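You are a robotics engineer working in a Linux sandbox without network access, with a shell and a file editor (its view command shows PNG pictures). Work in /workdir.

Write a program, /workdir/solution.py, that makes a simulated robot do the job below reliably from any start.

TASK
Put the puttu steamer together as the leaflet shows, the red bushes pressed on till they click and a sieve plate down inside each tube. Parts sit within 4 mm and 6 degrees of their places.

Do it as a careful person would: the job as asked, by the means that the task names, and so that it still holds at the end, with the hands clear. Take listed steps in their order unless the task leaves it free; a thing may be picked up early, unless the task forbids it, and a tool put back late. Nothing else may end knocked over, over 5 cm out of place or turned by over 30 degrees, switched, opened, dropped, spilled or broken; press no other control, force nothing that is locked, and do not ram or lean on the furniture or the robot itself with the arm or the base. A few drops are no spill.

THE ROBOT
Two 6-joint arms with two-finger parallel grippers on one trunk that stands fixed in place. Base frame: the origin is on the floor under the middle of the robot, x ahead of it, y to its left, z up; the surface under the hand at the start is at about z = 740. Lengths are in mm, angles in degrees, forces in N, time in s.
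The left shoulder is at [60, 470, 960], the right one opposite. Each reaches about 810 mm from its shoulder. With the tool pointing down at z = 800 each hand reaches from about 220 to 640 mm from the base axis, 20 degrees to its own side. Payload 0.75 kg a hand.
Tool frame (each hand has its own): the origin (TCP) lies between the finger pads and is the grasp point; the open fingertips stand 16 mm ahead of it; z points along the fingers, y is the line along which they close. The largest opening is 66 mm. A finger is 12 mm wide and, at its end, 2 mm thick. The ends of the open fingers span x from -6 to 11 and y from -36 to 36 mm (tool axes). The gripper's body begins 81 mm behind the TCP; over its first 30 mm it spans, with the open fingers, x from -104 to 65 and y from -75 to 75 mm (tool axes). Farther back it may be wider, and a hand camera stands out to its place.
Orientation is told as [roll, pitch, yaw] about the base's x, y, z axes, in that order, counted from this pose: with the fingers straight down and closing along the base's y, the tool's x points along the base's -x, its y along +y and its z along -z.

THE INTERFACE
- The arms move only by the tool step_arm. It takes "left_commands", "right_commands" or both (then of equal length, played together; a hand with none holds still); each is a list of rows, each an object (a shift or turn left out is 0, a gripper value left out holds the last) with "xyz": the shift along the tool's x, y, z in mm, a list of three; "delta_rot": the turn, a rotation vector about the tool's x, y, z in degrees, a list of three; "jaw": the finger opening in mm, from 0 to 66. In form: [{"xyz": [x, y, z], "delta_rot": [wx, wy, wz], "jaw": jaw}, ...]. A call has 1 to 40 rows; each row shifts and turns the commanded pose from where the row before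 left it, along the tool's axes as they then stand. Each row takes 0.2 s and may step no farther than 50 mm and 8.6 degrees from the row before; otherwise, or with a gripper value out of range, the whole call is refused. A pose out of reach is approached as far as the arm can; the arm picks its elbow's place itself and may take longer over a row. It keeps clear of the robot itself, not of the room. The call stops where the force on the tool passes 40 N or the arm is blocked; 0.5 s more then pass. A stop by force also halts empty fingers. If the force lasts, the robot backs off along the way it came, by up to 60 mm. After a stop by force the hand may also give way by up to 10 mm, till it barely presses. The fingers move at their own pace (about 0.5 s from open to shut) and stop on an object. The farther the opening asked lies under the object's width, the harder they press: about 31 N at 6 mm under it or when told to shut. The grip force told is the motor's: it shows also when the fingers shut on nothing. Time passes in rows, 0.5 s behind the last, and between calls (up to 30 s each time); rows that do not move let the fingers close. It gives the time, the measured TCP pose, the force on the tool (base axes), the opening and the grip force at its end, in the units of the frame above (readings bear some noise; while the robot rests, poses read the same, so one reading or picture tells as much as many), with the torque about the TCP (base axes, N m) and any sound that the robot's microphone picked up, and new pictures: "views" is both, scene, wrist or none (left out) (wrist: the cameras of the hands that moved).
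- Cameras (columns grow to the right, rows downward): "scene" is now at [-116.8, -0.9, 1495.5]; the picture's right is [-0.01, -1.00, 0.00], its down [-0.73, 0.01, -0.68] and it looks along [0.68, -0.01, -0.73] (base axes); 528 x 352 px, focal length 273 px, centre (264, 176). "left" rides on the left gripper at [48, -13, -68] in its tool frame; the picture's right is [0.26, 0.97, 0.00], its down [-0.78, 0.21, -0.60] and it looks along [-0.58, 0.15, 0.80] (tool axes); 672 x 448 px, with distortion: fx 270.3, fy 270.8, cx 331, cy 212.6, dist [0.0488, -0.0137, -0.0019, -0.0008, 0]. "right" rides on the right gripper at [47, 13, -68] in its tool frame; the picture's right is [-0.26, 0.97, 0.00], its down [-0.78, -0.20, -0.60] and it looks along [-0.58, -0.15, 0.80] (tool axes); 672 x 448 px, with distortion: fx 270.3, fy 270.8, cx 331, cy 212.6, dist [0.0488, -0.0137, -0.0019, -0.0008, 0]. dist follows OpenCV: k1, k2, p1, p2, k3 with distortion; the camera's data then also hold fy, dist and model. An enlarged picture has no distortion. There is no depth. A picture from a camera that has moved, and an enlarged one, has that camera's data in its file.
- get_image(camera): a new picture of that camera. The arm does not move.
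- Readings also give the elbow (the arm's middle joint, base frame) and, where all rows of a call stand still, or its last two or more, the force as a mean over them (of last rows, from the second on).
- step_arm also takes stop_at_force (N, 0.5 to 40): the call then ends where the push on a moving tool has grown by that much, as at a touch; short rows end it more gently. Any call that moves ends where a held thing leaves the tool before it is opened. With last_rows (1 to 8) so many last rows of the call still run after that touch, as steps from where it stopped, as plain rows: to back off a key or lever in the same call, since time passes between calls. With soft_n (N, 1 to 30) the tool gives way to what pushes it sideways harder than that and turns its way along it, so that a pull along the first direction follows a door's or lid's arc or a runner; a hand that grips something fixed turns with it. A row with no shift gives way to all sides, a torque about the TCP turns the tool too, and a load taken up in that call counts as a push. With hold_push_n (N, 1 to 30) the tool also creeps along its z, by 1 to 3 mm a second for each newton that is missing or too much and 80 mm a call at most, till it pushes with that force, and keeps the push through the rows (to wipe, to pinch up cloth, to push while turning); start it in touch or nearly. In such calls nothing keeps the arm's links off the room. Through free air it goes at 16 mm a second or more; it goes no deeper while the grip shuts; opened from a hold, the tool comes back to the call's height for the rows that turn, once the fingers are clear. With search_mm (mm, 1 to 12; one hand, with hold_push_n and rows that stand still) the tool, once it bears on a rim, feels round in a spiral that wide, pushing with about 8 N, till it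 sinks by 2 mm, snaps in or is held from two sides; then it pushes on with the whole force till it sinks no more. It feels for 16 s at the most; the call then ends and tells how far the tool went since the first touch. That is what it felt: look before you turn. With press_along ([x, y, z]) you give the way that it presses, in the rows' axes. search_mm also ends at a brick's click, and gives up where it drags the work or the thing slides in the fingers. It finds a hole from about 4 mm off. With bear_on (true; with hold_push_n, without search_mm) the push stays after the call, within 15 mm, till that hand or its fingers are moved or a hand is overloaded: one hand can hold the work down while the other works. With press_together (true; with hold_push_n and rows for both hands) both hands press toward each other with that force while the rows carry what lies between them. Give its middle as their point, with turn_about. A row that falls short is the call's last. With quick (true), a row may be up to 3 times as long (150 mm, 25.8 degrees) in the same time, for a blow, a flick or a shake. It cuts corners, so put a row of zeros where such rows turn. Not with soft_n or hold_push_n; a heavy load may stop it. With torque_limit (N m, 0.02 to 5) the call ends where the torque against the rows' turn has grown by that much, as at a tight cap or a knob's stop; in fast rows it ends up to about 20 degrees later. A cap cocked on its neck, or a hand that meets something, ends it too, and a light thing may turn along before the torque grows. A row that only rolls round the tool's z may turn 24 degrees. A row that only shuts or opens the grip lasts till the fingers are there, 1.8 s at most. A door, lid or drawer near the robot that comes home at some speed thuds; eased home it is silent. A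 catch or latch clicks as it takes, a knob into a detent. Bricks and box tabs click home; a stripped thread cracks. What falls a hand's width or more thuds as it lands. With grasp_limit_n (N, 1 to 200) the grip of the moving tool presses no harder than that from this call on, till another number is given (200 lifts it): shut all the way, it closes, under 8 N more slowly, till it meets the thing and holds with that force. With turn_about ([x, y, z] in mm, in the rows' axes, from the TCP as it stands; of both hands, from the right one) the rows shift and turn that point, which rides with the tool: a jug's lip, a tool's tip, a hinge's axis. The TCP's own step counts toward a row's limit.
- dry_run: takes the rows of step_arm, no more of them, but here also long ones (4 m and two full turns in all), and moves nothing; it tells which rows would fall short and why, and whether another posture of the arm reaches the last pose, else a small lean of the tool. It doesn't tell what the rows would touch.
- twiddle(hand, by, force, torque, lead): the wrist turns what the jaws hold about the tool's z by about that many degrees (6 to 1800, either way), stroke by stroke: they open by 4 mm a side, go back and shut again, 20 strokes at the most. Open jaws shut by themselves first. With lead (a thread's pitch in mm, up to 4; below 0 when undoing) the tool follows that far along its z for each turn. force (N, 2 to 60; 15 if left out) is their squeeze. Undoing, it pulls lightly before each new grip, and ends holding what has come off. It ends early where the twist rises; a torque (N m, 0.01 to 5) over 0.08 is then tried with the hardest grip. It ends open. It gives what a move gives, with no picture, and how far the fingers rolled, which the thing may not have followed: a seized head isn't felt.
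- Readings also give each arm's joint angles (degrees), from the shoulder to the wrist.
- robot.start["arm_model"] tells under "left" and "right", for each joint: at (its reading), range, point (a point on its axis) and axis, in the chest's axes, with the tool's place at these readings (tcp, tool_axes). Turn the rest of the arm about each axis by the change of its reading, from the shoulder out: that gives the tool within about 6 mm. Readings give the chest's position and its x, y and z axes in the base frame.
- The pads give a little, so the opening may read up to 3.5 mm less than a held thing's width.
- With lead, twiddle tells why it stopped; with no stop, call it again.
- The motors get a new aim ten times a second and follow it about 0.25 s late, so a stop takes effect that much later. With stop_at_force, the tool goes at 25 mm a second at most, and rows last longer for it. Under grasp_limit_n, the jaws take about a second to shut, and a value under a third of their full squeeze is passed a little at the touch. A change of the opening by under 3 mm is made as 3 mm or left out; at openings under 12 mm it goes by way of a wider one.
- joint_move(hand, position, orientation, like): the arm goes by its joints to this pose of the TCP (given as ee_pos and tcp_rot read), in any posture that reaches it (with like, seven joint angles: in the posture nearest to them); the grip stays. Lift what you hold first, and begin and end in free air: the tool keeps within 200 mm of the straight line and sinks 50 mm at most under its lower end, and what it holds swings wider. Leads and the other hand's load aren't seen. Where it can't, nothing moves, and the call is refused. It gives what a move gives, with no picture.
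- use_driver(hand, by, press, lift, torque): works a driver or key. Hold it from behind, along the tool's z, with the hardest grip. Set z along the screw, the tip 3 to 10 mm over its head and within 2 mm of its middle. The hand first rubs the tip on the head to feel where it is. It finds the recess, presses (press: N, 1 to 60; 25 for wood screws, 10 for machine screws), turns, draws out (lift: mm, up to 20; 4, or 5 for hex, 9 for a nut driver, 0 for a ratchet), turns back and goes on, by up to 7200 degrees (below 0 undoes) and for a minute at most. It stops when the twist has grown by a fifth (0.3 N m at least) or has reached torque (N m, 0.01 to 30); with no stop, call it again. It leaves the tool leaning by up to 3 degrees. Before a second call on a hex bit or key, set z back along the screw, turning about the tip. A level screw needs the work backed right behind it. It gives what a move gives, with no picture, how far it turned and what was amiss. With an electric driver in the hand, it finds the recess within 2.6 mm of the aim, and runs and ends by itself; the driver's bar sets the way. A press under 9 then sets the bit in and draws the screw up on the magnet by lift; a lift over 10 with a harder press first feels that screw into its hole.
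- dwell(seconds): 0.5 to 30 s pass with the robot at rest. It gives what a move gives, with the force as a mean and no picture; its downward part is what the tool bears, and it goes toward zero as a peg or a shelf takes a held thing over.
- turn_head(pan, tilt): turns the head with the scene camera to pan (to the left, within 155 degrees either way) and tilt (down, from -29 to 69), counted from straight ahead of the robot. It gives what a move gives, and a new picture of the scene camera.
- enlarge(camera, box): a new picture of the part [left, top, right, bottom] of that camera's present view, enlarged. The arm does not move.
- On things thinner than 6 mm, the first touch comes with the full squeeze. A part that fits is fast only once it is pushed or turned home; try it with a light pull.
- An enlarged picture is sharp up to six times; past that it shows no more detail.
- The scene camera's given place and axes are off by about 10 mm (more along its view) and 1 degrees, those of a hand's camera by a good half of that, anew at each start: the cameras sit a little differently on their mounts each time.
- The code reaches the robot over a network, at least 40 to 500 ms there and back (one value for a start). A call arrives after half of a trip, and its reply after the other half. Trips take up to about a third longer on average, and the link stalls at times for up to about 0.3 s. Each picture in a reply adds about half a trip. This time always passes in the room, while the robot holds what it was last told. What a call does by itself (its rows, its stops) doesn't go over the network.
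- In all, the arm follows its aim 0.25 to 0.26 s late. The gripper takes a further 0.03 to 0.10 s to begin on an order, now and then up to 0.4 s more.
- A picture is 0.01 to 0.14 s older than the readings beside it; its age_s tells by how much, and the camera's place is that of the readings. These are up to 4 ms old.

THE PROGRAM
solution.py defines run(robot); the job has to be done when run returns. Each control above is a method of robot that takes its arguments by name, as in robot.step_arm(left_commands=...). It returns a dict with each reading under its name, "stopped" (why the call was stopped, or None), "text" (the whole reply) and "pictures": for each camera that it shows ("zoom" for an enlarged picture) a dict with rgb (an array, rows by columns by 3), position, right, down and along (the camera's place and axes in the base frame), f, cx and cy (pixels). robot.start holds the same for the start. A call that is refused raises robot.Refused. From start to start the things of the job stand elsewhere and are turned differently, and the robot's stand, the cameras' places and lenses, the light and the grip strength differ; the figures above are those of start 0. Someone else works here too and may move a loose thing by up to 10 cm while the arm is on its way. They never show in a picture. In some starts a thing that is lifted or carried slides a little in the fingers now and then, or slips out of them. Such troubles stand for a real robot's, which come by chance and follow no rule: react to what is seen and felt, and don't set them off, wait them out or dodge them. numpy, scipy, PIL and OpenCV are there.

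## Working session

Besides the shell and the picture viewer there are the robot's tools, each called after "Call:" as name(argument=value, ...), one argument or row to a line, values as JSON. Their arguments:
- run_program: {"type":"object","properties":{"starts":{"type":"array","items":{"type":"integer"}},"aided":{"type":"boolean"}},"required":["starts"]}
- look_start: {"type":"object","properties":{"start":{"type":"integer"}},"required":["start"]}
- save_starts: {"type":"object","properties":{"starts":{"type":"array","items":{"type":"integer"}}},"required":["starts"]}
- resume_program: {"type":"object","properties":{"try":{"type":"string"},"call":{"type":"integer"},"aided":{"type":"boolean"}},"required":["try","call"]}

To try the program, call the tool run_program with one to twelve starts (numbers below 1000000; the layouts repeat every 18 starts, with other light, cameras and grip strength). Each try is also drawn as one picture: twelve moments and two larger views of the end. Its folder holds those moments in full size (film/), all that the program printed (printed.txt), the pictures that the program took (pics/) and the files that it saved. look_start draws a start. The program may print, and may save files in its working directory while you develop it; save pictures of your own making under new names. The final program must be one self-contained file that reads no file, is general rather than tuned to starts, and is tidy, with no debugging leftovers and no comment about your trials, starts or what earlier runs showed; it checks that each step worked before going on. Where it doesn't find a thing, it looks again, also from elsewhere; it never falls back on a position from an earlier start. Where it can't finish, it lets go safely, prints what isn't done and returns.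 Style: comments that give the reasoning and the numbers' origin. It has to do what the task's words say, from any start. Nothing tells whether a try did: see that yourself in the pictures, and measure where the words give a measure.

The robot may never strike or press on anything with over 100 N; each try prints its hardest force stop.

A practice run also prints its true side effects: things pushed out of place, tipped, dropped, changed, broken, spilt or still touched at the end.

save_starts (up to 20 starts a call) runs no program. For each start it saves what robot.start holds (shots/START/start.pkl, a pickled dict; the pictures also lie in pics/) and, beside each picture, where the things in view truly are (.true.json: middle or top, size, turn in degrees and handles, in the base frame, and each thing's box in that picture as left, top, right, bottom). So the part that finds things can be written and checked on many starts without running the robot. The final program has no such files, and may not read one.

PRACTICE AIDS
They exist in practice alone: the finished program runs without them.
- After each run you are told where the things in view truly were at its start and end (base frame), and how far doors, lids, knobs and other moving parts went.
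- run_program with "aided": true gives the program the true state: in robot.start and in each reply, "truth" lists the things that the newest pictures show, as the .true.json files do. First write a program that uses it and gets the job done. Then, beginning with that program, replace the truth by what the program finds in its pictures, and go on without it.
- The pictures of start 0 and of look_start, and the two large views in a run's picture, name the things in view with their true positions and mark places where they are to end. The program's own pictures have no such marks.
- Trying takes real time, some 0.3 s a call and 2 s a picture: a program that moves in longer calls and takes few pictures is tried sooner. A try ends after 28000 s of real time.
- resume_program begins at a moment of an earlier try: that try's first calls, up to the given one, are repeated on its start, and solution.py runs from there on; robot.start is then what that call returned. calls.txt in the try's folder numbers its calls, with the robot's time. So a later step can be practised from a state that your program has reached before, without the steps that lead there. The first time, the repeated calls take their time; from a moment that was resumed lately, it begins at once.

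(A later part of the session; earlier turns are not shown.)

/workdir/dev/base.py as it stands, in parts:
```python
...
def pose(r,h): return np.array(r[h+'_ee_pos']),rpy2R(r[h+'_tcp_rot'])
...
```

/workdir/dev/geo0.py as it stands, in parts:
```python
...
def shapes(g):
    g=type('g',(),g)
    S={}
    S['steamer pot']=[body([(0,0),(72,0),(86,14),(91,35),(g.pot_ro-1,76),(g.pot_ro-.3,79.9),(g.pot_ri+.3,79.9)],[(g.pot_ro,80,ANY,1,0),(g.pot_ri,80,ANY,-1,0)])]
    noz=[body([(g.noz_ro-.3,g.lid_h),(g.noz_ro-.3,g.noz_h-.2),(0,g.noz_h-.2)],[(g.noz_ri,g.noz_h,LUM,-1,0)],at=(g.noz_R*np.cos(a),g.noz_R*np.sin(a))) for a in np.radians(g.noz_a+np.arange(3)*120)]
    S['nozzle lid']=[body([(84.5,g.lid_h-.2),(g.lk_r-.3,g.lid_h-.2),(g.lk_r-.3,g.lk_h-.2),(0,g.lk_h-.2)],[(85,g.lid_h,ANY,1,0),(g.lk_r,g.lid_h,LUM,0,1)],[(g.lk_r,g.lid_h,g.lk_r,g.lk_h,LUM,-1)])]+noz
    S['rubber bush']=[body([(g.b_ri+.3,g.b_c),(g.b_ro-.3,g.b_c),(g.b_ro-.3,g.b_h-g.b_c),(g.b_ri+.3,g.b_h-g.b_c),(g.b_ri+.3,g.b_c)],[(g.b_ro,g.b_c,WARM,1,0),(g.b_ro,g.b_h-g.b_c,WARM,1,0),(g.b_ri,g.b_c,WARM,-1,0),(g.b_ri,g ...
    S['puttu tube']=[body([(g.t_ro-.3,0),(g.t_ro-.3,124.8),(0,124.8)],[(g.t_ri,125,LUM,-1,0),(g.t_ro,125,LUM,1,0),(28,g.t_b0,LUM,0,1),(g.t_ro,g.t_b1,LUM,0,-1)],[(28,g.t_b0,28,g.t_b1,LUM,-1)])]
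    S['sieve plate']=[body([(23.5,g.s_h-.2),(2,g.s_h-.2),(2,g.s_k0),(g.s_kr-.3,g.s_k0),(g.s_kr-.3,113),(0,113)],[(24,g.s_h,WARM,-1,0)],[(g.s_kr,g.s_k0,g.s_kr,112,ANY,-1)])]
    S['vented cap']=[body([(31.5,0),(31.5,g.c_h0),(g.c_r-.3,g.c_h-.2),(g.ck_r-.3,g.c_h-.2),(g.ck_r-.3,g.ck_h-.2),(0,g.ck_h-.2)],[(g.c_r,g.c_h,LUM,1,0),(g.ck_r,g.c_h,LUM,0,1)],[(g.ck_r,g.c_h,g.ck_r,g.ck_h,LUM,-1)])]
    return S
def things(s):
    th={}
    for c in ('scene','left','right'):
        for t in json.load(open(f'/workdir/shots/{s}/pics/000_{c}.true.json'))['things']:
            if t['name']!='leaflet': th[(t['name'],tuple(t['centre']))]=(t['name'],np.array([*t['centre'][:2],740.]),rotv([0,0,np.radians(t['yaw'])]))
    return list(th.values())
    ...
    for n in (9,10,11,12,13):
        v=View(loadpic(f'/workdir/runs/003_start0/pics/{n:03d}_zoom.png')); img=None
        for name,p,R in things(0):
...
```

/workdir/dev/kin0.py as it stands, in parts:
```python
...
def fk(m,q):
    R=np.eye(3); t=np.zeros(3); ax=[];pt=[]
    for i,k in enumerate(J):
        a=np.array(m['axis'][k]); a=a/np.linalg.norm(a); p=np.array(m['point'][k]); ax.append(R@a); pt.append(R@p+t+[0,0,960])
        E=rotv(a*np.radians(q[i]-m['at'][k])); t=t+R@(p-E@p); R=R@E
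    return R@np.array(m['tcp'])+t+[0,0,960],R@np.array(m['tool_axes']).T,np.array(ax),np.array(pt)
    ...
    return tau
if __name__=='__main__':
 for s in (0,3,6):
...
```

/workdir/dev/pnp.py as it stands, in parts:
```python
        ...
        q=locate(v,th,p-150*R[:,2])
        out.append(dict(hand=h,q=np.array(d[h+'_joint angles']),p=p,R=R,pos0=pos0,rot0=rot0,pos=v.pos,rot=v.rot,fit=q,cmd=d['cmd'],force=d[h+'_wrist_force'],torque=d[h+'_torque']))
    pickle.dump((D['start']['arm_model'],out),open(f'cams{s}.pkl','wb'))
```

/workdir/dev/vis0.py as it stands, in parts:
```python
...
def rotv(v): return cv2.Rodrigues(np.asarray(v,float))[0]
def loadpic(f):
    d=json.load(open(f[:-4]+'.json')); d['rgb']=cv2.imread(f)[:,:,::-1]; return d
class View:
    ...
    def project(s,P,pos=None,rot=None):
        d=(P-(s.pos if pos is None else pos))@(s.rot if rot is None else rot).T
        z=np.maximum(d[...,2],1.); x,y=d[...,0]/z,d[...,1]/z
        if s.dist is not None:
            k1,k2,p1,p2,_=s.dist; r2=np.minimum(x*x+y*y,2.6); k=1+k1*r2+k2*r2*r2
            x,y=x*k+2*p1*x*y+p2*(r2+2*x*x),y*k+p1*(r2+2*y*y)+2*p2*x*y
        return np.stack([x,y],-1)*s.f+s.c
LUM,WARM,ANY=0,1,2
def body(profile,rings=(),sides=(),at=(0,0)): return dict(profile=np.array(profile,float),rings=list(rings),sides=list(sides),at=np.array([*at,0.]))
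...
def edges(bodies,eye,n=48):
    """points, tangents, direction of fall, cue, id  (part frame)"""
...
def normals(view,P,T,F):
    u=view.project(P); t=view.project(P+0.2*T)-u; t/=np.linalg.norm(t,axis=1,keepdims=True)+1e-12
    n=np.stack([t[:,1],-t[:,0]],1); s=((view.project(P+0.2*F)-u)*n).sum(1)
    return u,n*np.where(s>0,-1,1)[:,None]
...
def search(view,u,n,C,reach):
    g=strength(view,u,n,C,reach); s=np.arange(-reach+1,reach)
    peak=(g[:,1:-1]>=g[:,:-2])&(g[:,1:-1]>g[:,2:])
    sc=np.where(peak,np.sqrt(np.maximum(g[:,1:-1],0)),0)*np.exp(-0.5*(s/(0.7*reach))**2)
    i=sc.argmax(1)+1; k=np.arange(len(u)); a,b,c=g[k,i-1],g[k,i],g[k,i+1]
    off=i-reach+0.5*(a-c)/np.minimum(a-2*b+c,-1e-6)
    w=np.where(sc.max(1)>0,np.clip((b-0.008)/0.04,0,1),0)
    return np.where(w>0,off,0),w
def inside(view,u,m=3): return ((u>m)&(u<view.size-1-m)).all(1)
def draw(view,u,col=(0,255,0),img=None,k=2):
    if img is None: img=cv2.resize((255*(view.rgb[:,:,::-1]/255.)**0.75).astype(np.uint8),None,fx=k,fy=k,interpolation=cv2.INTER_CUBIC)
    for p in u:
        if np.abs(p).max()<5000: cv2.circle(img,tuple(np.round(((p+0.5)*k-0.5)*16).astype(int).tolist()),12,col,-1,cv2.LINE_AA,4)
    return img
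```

View /workdir/pics/a.png

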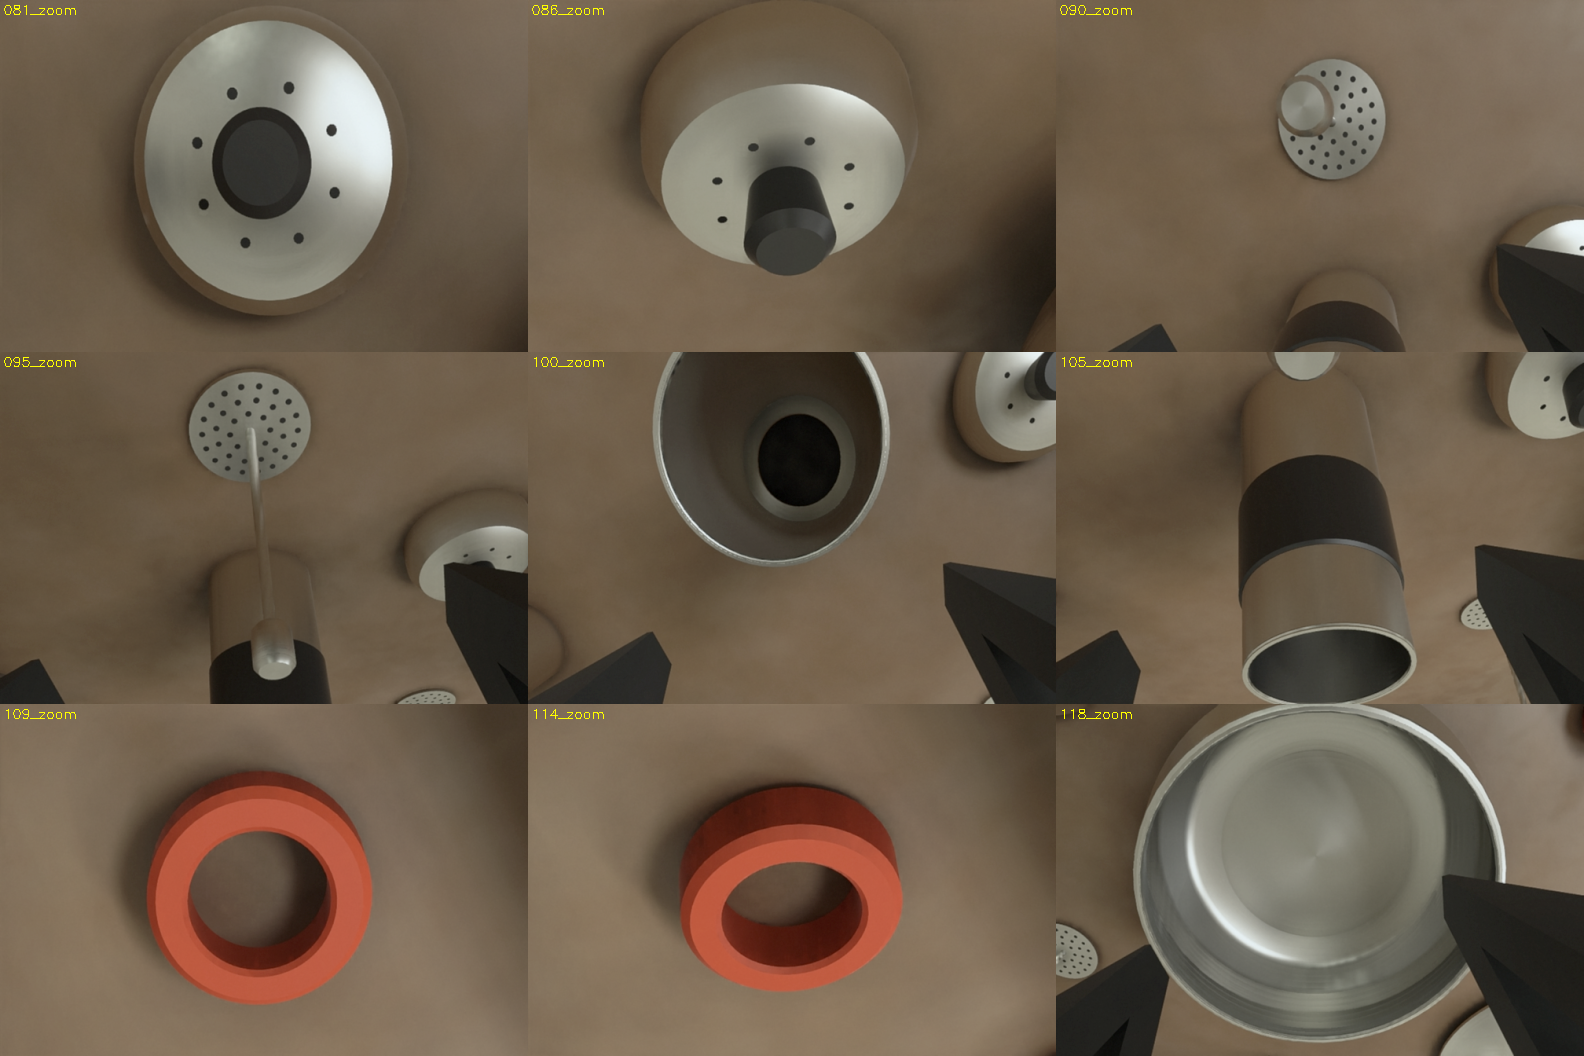

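```bash
cd /workdir/dev; cat > geo2.py <<'E'
from kin0 import *
import vis0
exec(open('base.py').read())
from geo0 import things
CAL={'right':np.array([-0.26,0.38,0.14,-0.22,-0.75,-4.05,-0.2,1.77,5.69,0.55,0.42,0,-2.48,2.16,3.24]),'left':np.array([-1.8,-1.11,1.13,5.85,-1.2,-2.65,-11.85,1.08,5.48,0.11,0.15,0,-0.39,4.04,1.87])}
AM=pickle.load(open('cams0.pkl','rb'))[0]
def true_tool(h,q,p,R):
    x=CAL[h]; _,_,ax,pt=fk(AM[h],np.array(q)[J])
    for i in range(5,-1,-1):
        E=rotv(ax[i]*np.radians(x[i])); p=pt[i]+E@(p-pt[i]); R=E@R
    return p+x[12:15],R
def correct(v,h,r):
    p,R=pose(r,h); P,Q=true_tool(h,r[h+'_joint angles'],p,R); x=CAL[h]
    v.pos=P+Q@(R.T@(v.pos-p)+x[6:9]); v.rot=v.rot@R@rotv(np.radians(x[9:12])).T@Q.T
G=dict(pot_ro=83.,pot_ri=80.,lid_h=10.5,noz_R=46.8,noz_ri=12.,noz_h=27.,lk_r0=8,lk_r1=11,lk_h0=11.,lk_h1=41.,
 b_ro=24.5,b_ri=14.5,b_rt=22.5,b_h0=1.5,b_h1=12.8,b_hi=13.5,t_ro=27.8,t_ri=25.5,t_rb=28.2,t_r=27.,t_b0=55.,t_b1=96.,l_h=17.,l_r=17.,s_h=3.,s_r=24.,s_kr=6.2,c_r=27.,c_h=21.,ck_r0=7.5,ck_r1=9.2,ck_h0=24.,ck_h1=37.5)
def shapes(g):
    g=type('g',(),g); S={}
    S['steamer pot']=[body([(0,0),(72,0),(86,14),(91,35),(g.pot_ro-1,76),(g.pot_ro-.3,79.),(g.pot_ri+.3,79.)],[(g.pot_ro,79.5,LUM,1,0),(g.pot_ri,79.5,LUM,-1,0)])]
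    noz=[body([(14.5,g.lid_h),(14.5,g.noz_h-1),(0,g.noz_h-1)],[(g.noz_ri,g.noz_h,LUM,-1,0)],at=(g.noz_R*np.cos(a),g.noz_R*np.sin(a))) for a in np.radians(90+np.arange(3)*120)]
    S['nozzle lid']=[body([(84.5,g.lid_h-.2),(g.lk_r0-.3,g.lid_h-.2),(g.lk_r1-.3,g.lk_h1),(0,g.lk_h1)],[(85,g.lid_h,LUM,1,0),(g.lk_r0,g.lk_h0,LUM,0,1),(g.lk_r1,g.lk_h1,LUM,-1,0)],[(g.lk_r0,g.lk_h0,g.lk_r1,g.lk_h1,LUM,-1)])]+noz
    S['rubber bush']=[body([(g.b_ri+.3,g.b_h0),(g.b_ro-.3,g.b_h0),(g.b_ro-.3,g.b_h1),(g.b_rt-.3,14.5),(g.b_ri+1.5,14.5),(g.b_ri+.3,g.b_hi),(g.b_ri+.3,g.b_h0)],[(g.b_ro,g.b_h0,WARM,1,0),(g.b_ro,g.b_h1,WARM,1,0),(g.b_rt,14.8,WARM,1,0),(g.b_ri,g.b_h0,WARM,-1,0),(g.b_ri,g.b_hi,LUM,-1,0)],[(g.b_ro,g.b_h0,g.b_ro,g.b_h1,WARM,1)])]
    S['puttu tube']=[body([(g.t_r-.3,0),(g.t_r-.3,124),(g.t_ri+.3,124),(g.t_ri+.3,0)],[(g.t_ri,124.5,LUM,-1,0),(g.t_ro,124.5,LUM,1,0),(g.t_rb,g.t_b0,LUM,0,1),(g.t_r,g.t_b1,LUM,0,-1),(g.l_r,g.l_h,LUM,-1,0)],[(g.t_rb,g.t_b0,g.t_rb,g.t_b1,LUM,-1)])]
    S['sieve plate']=[body([(23.5,g.s_h-.2),(2,g.s_h-.2),(2,101),(g.s_kr-.3,101),(g.s_kr-.3,113),(0,113)],[(g.s_r,g.s_h,WARM,-1,0)],[(g.s_kr,102,g.s_kr,111,ANY,-1)])]
    S['vented cap']=[body([(31.5,0),(31.5,10),(g.c_r-.3,g.c_h-.2),(g.ck_r0-.3,g.ck_h0-.2),(g.ck_r1-.3,g.ck_h1),(0,g.ck_h1)],[(g.c_r,g.c_h,LUM,1,0),(g.ck_r0,g.ck_h0,LUM,0,1),(g.ck_r1,g.ck_h1,LUM,-1,0)],[(g.ck_r0,g.ck_h0,g.ck_r1,g.ck_h1,LUM,-1)])]
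    return S
if __name__=='__main__':
    log,fing=pickle.load(open('/workdir/runs/008_start0/log.pkl','rb')); views=[]; th=things(0)
    for d in log:
        v=View(d['zoom']); correct(v,'right',d['r']); views.append(v)
    nh=len(views)
    for n in (9,10,11,12,13):
        v=View(loadpic(f'/workdir/runs/003_start0/pics/{n:03d}_zoom.png')); v.pos=v.pos+[-9.06,-4.51,-4.82]; v.rot=v.rot@rotv(np.radians([1.05,.17,-.19])).T; views.append(v)
    base=[(v.pos,v.rot) for v in views]; keys=list(G); nk=len(keys); nc=6*(nh+1)
    x=np.r_[np.zeros(nc),[G[k] for k in keys],np.zeros(3*len(th))]; x0=x.copy()
    sig=np.r_[np.tile([.6,.6,.6,.002,.002,.002],nh),5,5,5,.005,.005,.005,np.full(nk,2.),np.full(3*len(th),.3)]
    def cam(x,i): q=x[6*min(i,nh):][:6]; return base[i][0]+q[:3],base[i][1]@rotv(q[3:]).T
    def ps(x,j): q=x[nc+nk+3*j:][:3]; return th[j][1]+[q[0],q[1],0],th[j][2]@rotv([0,0,np.radians(q[2])])
    geo=lambda x:shapes(dict(zip(keys,x[nc:nc+nk])))
    for reach in (10,7,5,3,3,2):
        S=geo(x); obs=[]
        for vi,v in enumerate(views):
            v.pos,v.rot=cam(x,vi)
            for j in range(len(th)):
                p,R=ps(x,j); eye=R.T@(v.pos-p); P,T,F,C,I,ok=edges(S[th[j][0]],eye); W=P@R.T+p; u,n=normals(v,W,T@R.T,F@R.T); ok&=inside(v,u)&((W-v.pos)@v.rot[2]>30)
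                if ok.sum()<25: continue
                off,w=search(v,u[ok],n[ok],C[ok],reach); obs.append((vi,j,eye,ok,u[ok]+off[:,None]*n[ok],n[ok],w,I[ok]))
        keep=vis0.blocked; vis0.blocked=lambda b,P,e:np.zeros(len(P),bool); cache={}
        def res(x):
            key=x[nc:nc+nk].tobytes()
            if key not in cache: S=geo(x); cache[key]=[edges(S[th[o[1]][0]],o[2])[0] for o in obs]
            r=[]
            for P,(vi,j,eye,ok,u,n,w,I) in zip(cache[key],obs):
                p,R=ps(x,j); r.append(((views[vi].project(P[ok]@R.T+p,*cam(x,vi))-u)*n).sum(1)*w if len(P)==len(ok) else 9*w)
            r=np.concatenate(r); c=reach/6; r=np.sign(r)*c*np.sqrt(np.log1p((r/c)**2))
            return np.r_[r,(x-x0)/sig*0.7]
        x=least_squares(res,x,x_scale=sig,max_nfev=5).x; vis0.blocked=keep
    print({k:round(float(a),2) for k,a in zip(keys,x[nc:])}); print((x[:nc]/sig[:nc]).reshape(-1,6))
    S=geo(x); out=[]
    for vi in (0,1,3,4,5,7,8,nh,nh+3):
        v=views[vi]; v.pos,v.rot=cam(x,vi); img=None
        for j in range(len(th)):
            p,R=ps(x,j); P,T,F,C,I,ok=edges(S[th[j][0]],R.T@(v.pos-p)); img=draw(v,v.project(P[ok]@R.T+p),img=img,k=528/v.size[0])
        out.append(img)
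    cv2.imwrite('/workdir/pics/a.png',np.vstack([np.hstack(out[k:k+3]) for k in(0,3,6)]))
E
time python3 geo2.py
```

```text
{'pot_ro': 83.3, 'pot_ri': 80.18, 'lid_h': 10.32, 'noz_R': 46.86, 'noz_ri': 11.97, 'noz_h': 27.21, 'lk_r0': 8.56, 'lk_r1': 10.71, 'lk_h0': 11.9, 'lk_h1': 40.06, 'b_ro': 24.14, 'b_ri': 15.24, 'b_rt': 24.31, 'b_h0': 4.02, 'b_h1': 15.07, 'b_hi': 15.98, 't_ro': 28.05, 't_ri': 26.23, 't_rb': 28.98, 't_r': 27.95, 't_b0': 55.43, 't_b1': 94.62, 'l_h': 18.14, 'l_r': 19.66, 's_h': 2.05, 's_r': 24.3, 's_kr': 6.53, 'c_r': 27.08, 'c_h': 19.3, 'ck_r0': 7.84, 'ck_r1': 9.92, 'ck_h0': 22.3, 'ck_h1': 36.28}
[[-0.06  0.82  0.33  0.63 -1.43 -0.01]
 [ 0.07 -0.69 -0.48 -0.16 -0.24 -0.37]
 [ 0.32  0.94 -0.18  0.63 -2.31 -0.15]
 [ 0.39 -0.8  -0.49  0.28 -0.31 -0.43]
 [ 0.06  1.42  1.44  1.68 -2.62  0.52]
 [ 0.27  0.03 -1.14  1.44 -1.6   0.09]
 [-1.18 -1.01 -0.14 -0.85  0.62  0.16]
 [-0.36 -0.78 -0.05 -1.58 -0.28 -0.01]
 [-0.65 -0.45  0.35  0.7  -0.41  0.42]
 [-0.92 -1.5  -0.95  0.58 -0.84 -0.84]
 [ 0.08  0.44  0.26 -0.17  0.36 -0.42]]
real	0m14.919s
user	0m20.166s
sys	0m0.248s
```

View /workdir/pics/a.png

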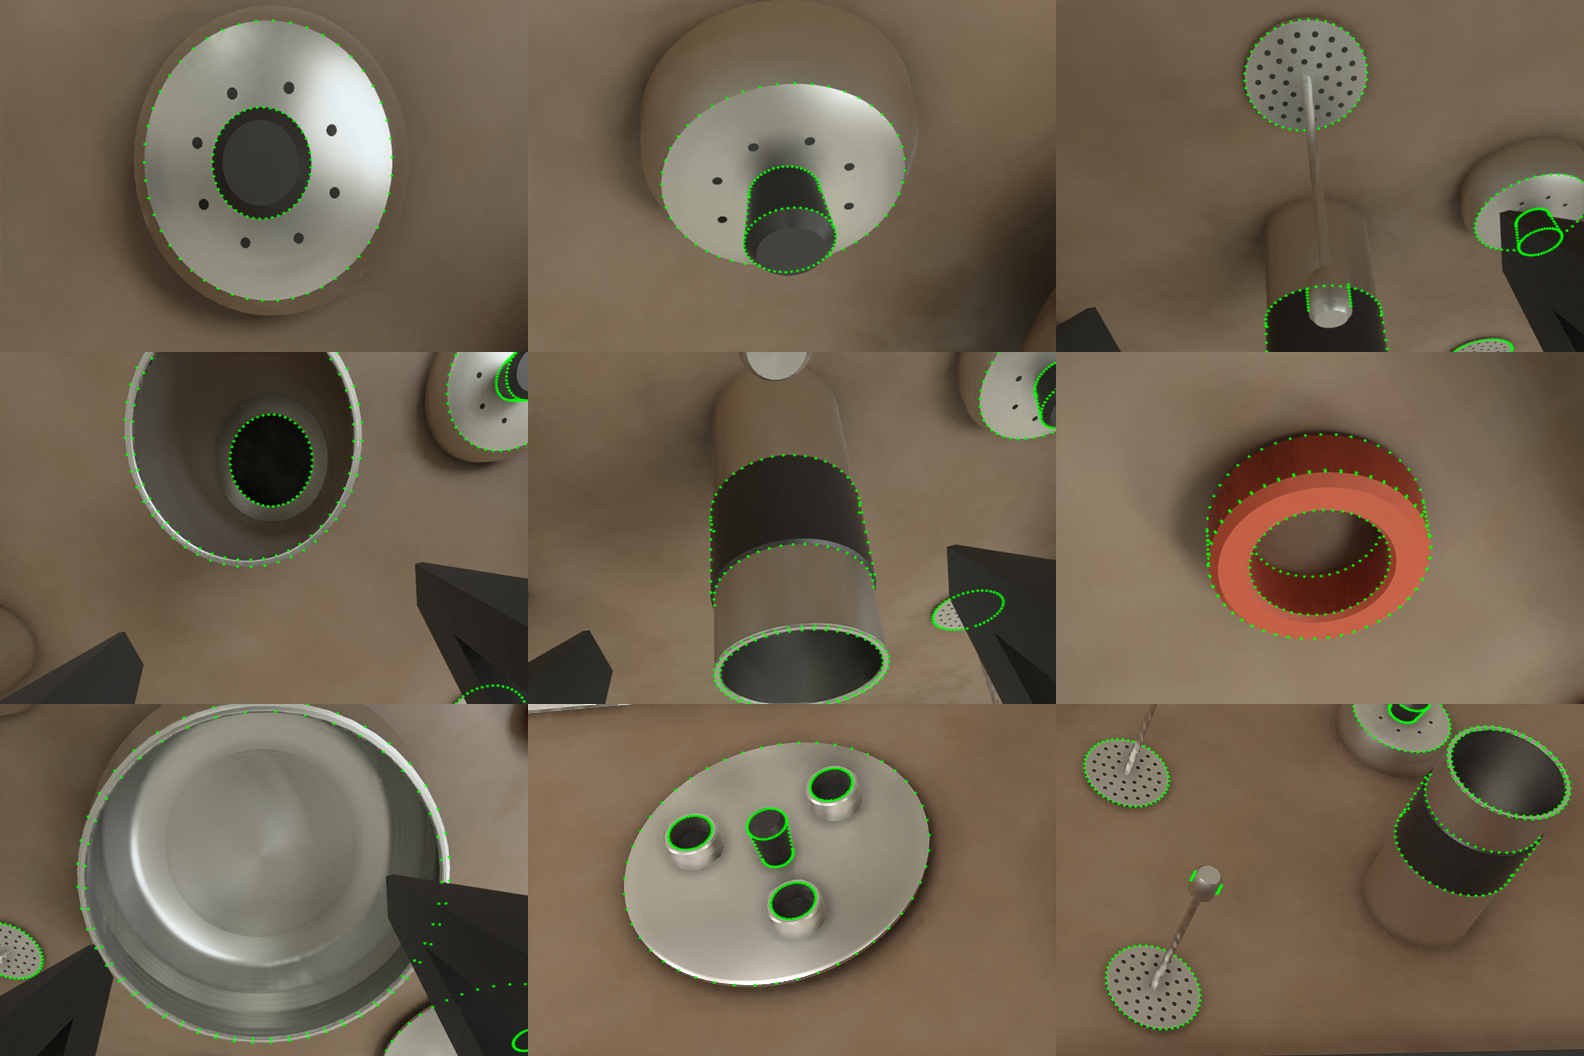

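```bash
cd /workdir/dev
cat > fing.py <<'E'
from geo2 import *
log,fing=pickle.load(open('/workdir/runs/008_start0/log.pkl','rb'))
out=[]
for k in (5,7,0,2):
    h,w,ps,pic=fing[k]; im=(255*(pic['rgb'][:,:,::-1]/255.)**0.5).astype(np.uint8).copy()
    for x in range(0,672,50): cv2.line(im,(x,0),(x,6),(0,255,255)); cv2.putText(im,str(x),(x,16),0,0.35,(0,255,255))
    for y in range(0,448,50): cv2.line(im,(0,y),(6,y),(0,255,255)); cv2.putText(im,str(y),(8,y+4),0,0.35,(0,255,255))
    cv2.putText(im,f'{h} {w}',(300,40),0,0.6,(0,0,255)); out.append(im)
cv2.imwrite('/workdir/pics/a.png',np.vstack([np.hstack(out[:2]),np.hstack(out[2:])]))
print([f[1] for f in fing])
E
python3 fing.py
```

```text
[66.0, 54.9, 40.0, 20.1, 0.0, 66.0, 54.9, 40.0, 20.1, 0.0]
```

View /workdir/pics/a.png

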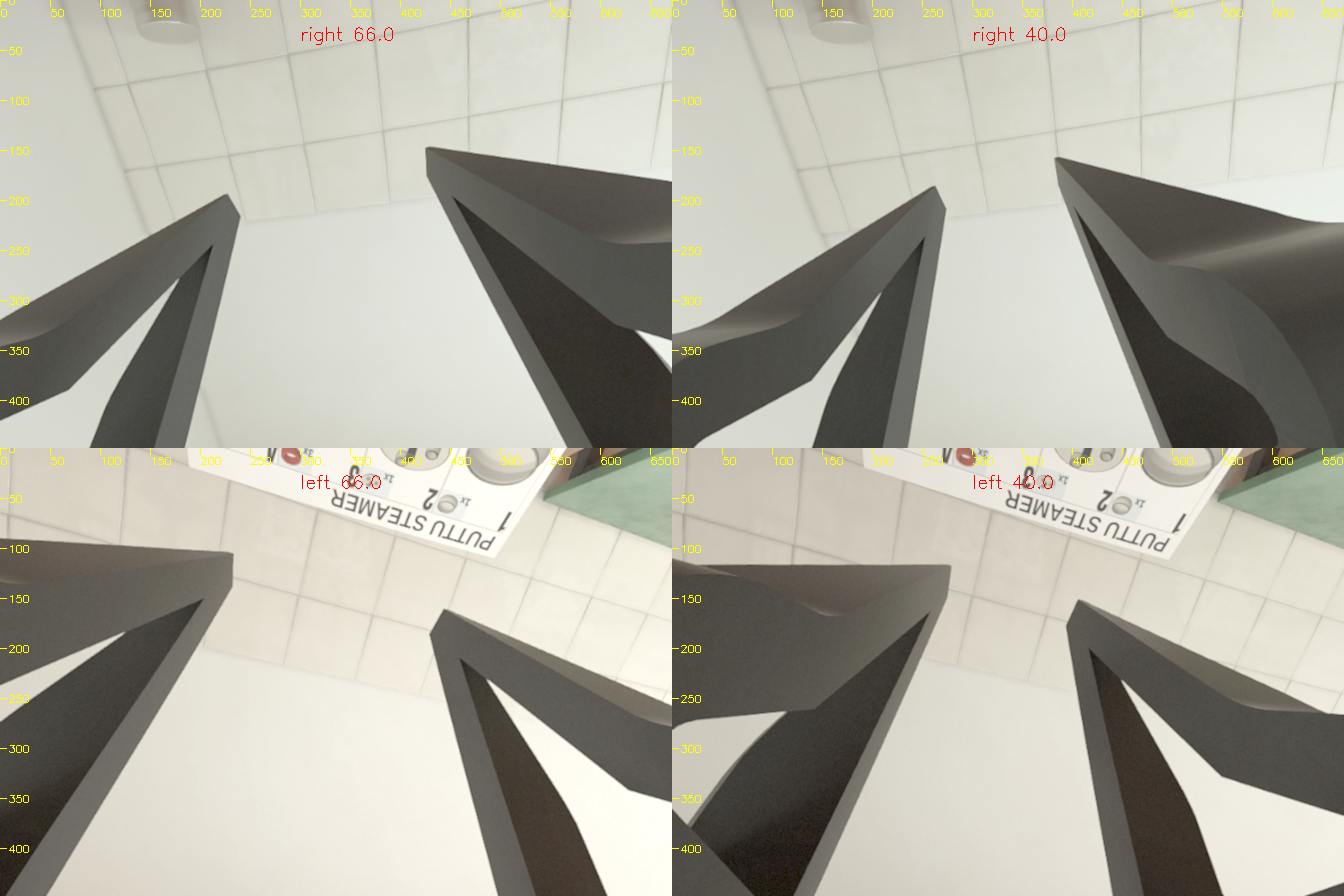

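```bash
cd /workdir && ls -la . dev runs && cat dev/base.py
```

```text
.:
total 40
drwxr-xr-x  7 agent agent 4096 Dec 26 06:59 .
drwxr-xr-x 22 root  root  4096 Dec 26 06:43 ..
drwxr-xr-x  2 agent agent 4096 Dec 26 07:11 dev
drwxr-xr-x  2 agent agent 4096 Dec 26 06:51 pics
drwxr-xr-x 12 agent agent 4096 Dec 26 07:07 runs
drwxr-xr-x 20 agent agent 4096 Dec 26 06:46 shots
-rw-r--r--  1 agent agent 5296 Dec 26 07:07 solution.py
drwxr-xr-x  3 agent agent 4096 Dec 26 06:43 start0

dev:
total 188
drwxr-xr-x 2 agent agent  4096 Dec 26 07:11 .
drwxr-xr-x 7 agent agent  4096 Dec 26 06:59 ..
-rw-r--r-- 1 agent agent   785 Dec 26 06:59 G.pkl
-rw-r--r-- 1 agent agent  2947 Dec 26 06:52 base.py
-rw-r--r-- 1 agent agent 39647 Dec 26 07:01 cams0.pkl
-rw-r--r-- 1 agent agent 39652 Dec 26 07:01 cams3.pkl
-rw-r--r-- 1 agent agent 39652 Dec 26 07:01 cams6.pkl
-rw-r--r-- 1 agent agent   625 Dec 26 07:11 fing.py
-rw-r--r-- 1 agent agent  1623 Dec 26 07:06 fr.py
-rw-r--r-- 1 agent agent   325 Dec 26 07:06 fr2.py
-rw-r--r-- 1 agent agent  2531 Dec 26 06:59 geo0.py
-rw-r--r-- 1 agent agent  2466 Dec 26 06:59 geo1.py
-rw-r--r-- 1 agent agent  5218 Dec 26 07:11 geo2.py
-rw-r--r-- 1 agent agent  2126 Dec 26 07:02 kin0.py
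-rw-r--r-- 1 agent agent   644 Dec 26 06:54 mont.py
-rw-r--r-- 1 agent agent  3240 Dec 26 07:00 pnp.py
-rw-r--r-- 1 agent agent   368 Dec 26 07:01 show.py
-rw-r--r-- 1 agent agent  5113 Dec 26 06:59 vis0.py

runs:
total 48
drwxr-xr-x 12 agent agent 4096 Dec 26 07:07 .
drwxr-xr-x  7 agent agent 4096 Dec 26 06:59 ..
drwxr-xr-x  3 agent agent 4096 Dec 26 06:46 002_start1
drwxr-xr-x  4 agent agent 4096 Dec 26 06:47 003_start0
drwxr-xr-x  4 agent agent 4096 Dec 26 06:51 004_start0
drwxr-xr-x  4 agent agent 4096 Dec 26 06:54 005_start0
drwxr-xr-x  4 agent agent 4096 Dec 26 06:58 006_start0
drwxr-xr-x  4 agent agent 4096 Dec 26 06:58 006_start3
drwxr-xr-x  4 agent agent 4096 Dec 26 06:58 006_start6
drwxr-xr-x  4 agent agent 4096 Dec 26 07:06 007_start0
drwxr-xr-x  4 agent agent 4096 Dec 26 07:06 007_start3
drwxr-xr-x  4 agent agent 4096 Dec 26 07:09 008_start0
import numpy as np, cv2, pickle, json
from scipy.spatial.transform import Rotation as Rot
np.set_printoptions(precision=2,suppress=True,linewidth=160)
R0=np.diag([-1.,1.,-1.])
def rpy2R(a): return Rot.from_euler('xyz',a,degrees=True).as_matrix()@R0
def R2rpy(R): return Rot.from_matrix(R@R0).as_euler('xyz',degrees=True)
def toolR(yaw,tilt,roll=0):
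    return Rot.from_euler('z',yaw,degrees=True).as_matrix()@Rot.from_euler('y',-tilt,degrees=True).as_matrix()@R0@Rot.from_euler('z',roll,degrees=True).as_matrix()
SH={'left':np.array([60,470,960.]),'right':np.array([60,-470,960.])}
def radial(h,p): return np.degrees(np.arctan2(p[1]-SH[h][1],p[0]-SH[h][0]))
def pose(r,h): return np.array(r[h+'_ee_pos']),rpy2R(r[h+'_tcp_rot'])
def rows_between(p0,R0_,p1,R1,step=40,astep=7,jaw=None,nmin=1):
    rv=Rot.from_matrix(R0_.T@R1).as_rotvec()
    n=int(max(nmin,np.ceil(np.linalg.norm(p1-p0)/step),np.ceil(np.degrees(np.linalg.norm(rv))/astep)))
    rows=[];R=R0_
    for i in range(n):
        row={'xyz':(R.T@(p1-p0)/n).tolist(),'delta_rot':np.degrees(rv/n).tolist()}
        if jaw is not None: row['jaw']=jaw
        rows.append(row); R=R@Rot.from_rotvec(rv/n).as_matrix()
    return rows
def proj(pic,P):
    d=np.asarray(P,float)-pic['position']
    x,y,z=d@pic['right'],d@pic['down'],d@pic['along']
    x,y=x/z,y/z
    if 'dist' in pic:
        k1,k2,p1,p2,k3=pic['dist']; r2=x*x+y*y; k=1+k1*r2+k2*r2*r2
        x,y=x*k+2*p1*x*y+p2*(r2+2*x*x),y*k+p1*(r2+2*y*y)+2*p2*x*y
    return np.stack([pic['f']*x+pic['cx'],pic.get('fy',pic['f'])*y+pic['cy']],-1)
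def zoom_at(robot,cam,pic,P,half):
    u=proj(pic,P); w=half*pic['f']/((np.array(P)-pic['position'])@pic['along'])
    H,W=pic['rgb'].shape[:2]; h=w*H/W
    u=np.clip(u,[w,h],[W-w,H-h])
    return robot.enlarge(camera=cam,box=[float(u[0]-w),float(u[1]-h),float(u[0]+w),float(u[1]+h)])
def brief(r,h): return f"t={r['time_s']} p={r[h+'_ee_pos']} rot={r[h+'_tcp_rot']} F={r[h+'_wrist_force']} w={r[h+'_gripper_width']} g={r[h+'_grip_force']} stop={r['stopped']}"
class Arm:
    def __init__(s,robot,h): s.r=robot; s.h=h; s.last=robot.start; s.p,s.R=pose(robot.start,h)
    def jm(s,p,R,**k):
        s.last=s.r.joint_move(hand=s.h,position=[float(v) for v in p],orientation=R2rpy(R).tolist(),**k); s.p,s.R=np.array(p,float),R; return s.last
    def rows(s,rows,**k):
        s.last=s.r.step_arm(**{s.h+'_commands':rows},**k); return s.last
    def to(s,p,R=None,step=30,jaw=None,hold=0,**k):
        R=s.R if R is None else R; p=np.array(p,float)
        r=s.rows(rows_between(s.p,s.R,p,R,step=step,jaw=jaw)+[{}]*hold,**k); s.p,s.R=p,R; return r
    def settle(s,p,n=2):
        for i in range(n):
            e=np.array(p)-pose(s.last,s.h)[0]; s.to(s.p+e,hold=1)
    def jaw(s,w,**k): return s.rows([{'jaw':w}],**k)
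    def b(s): return brief(s.last,s.h)
def near(truth,name,xy): return min([t for t in truth if t['name']==name],key=lambda t:np.hypot(t['centre'][0]-xy[0],t['centre'][1]-xy[1]))
```

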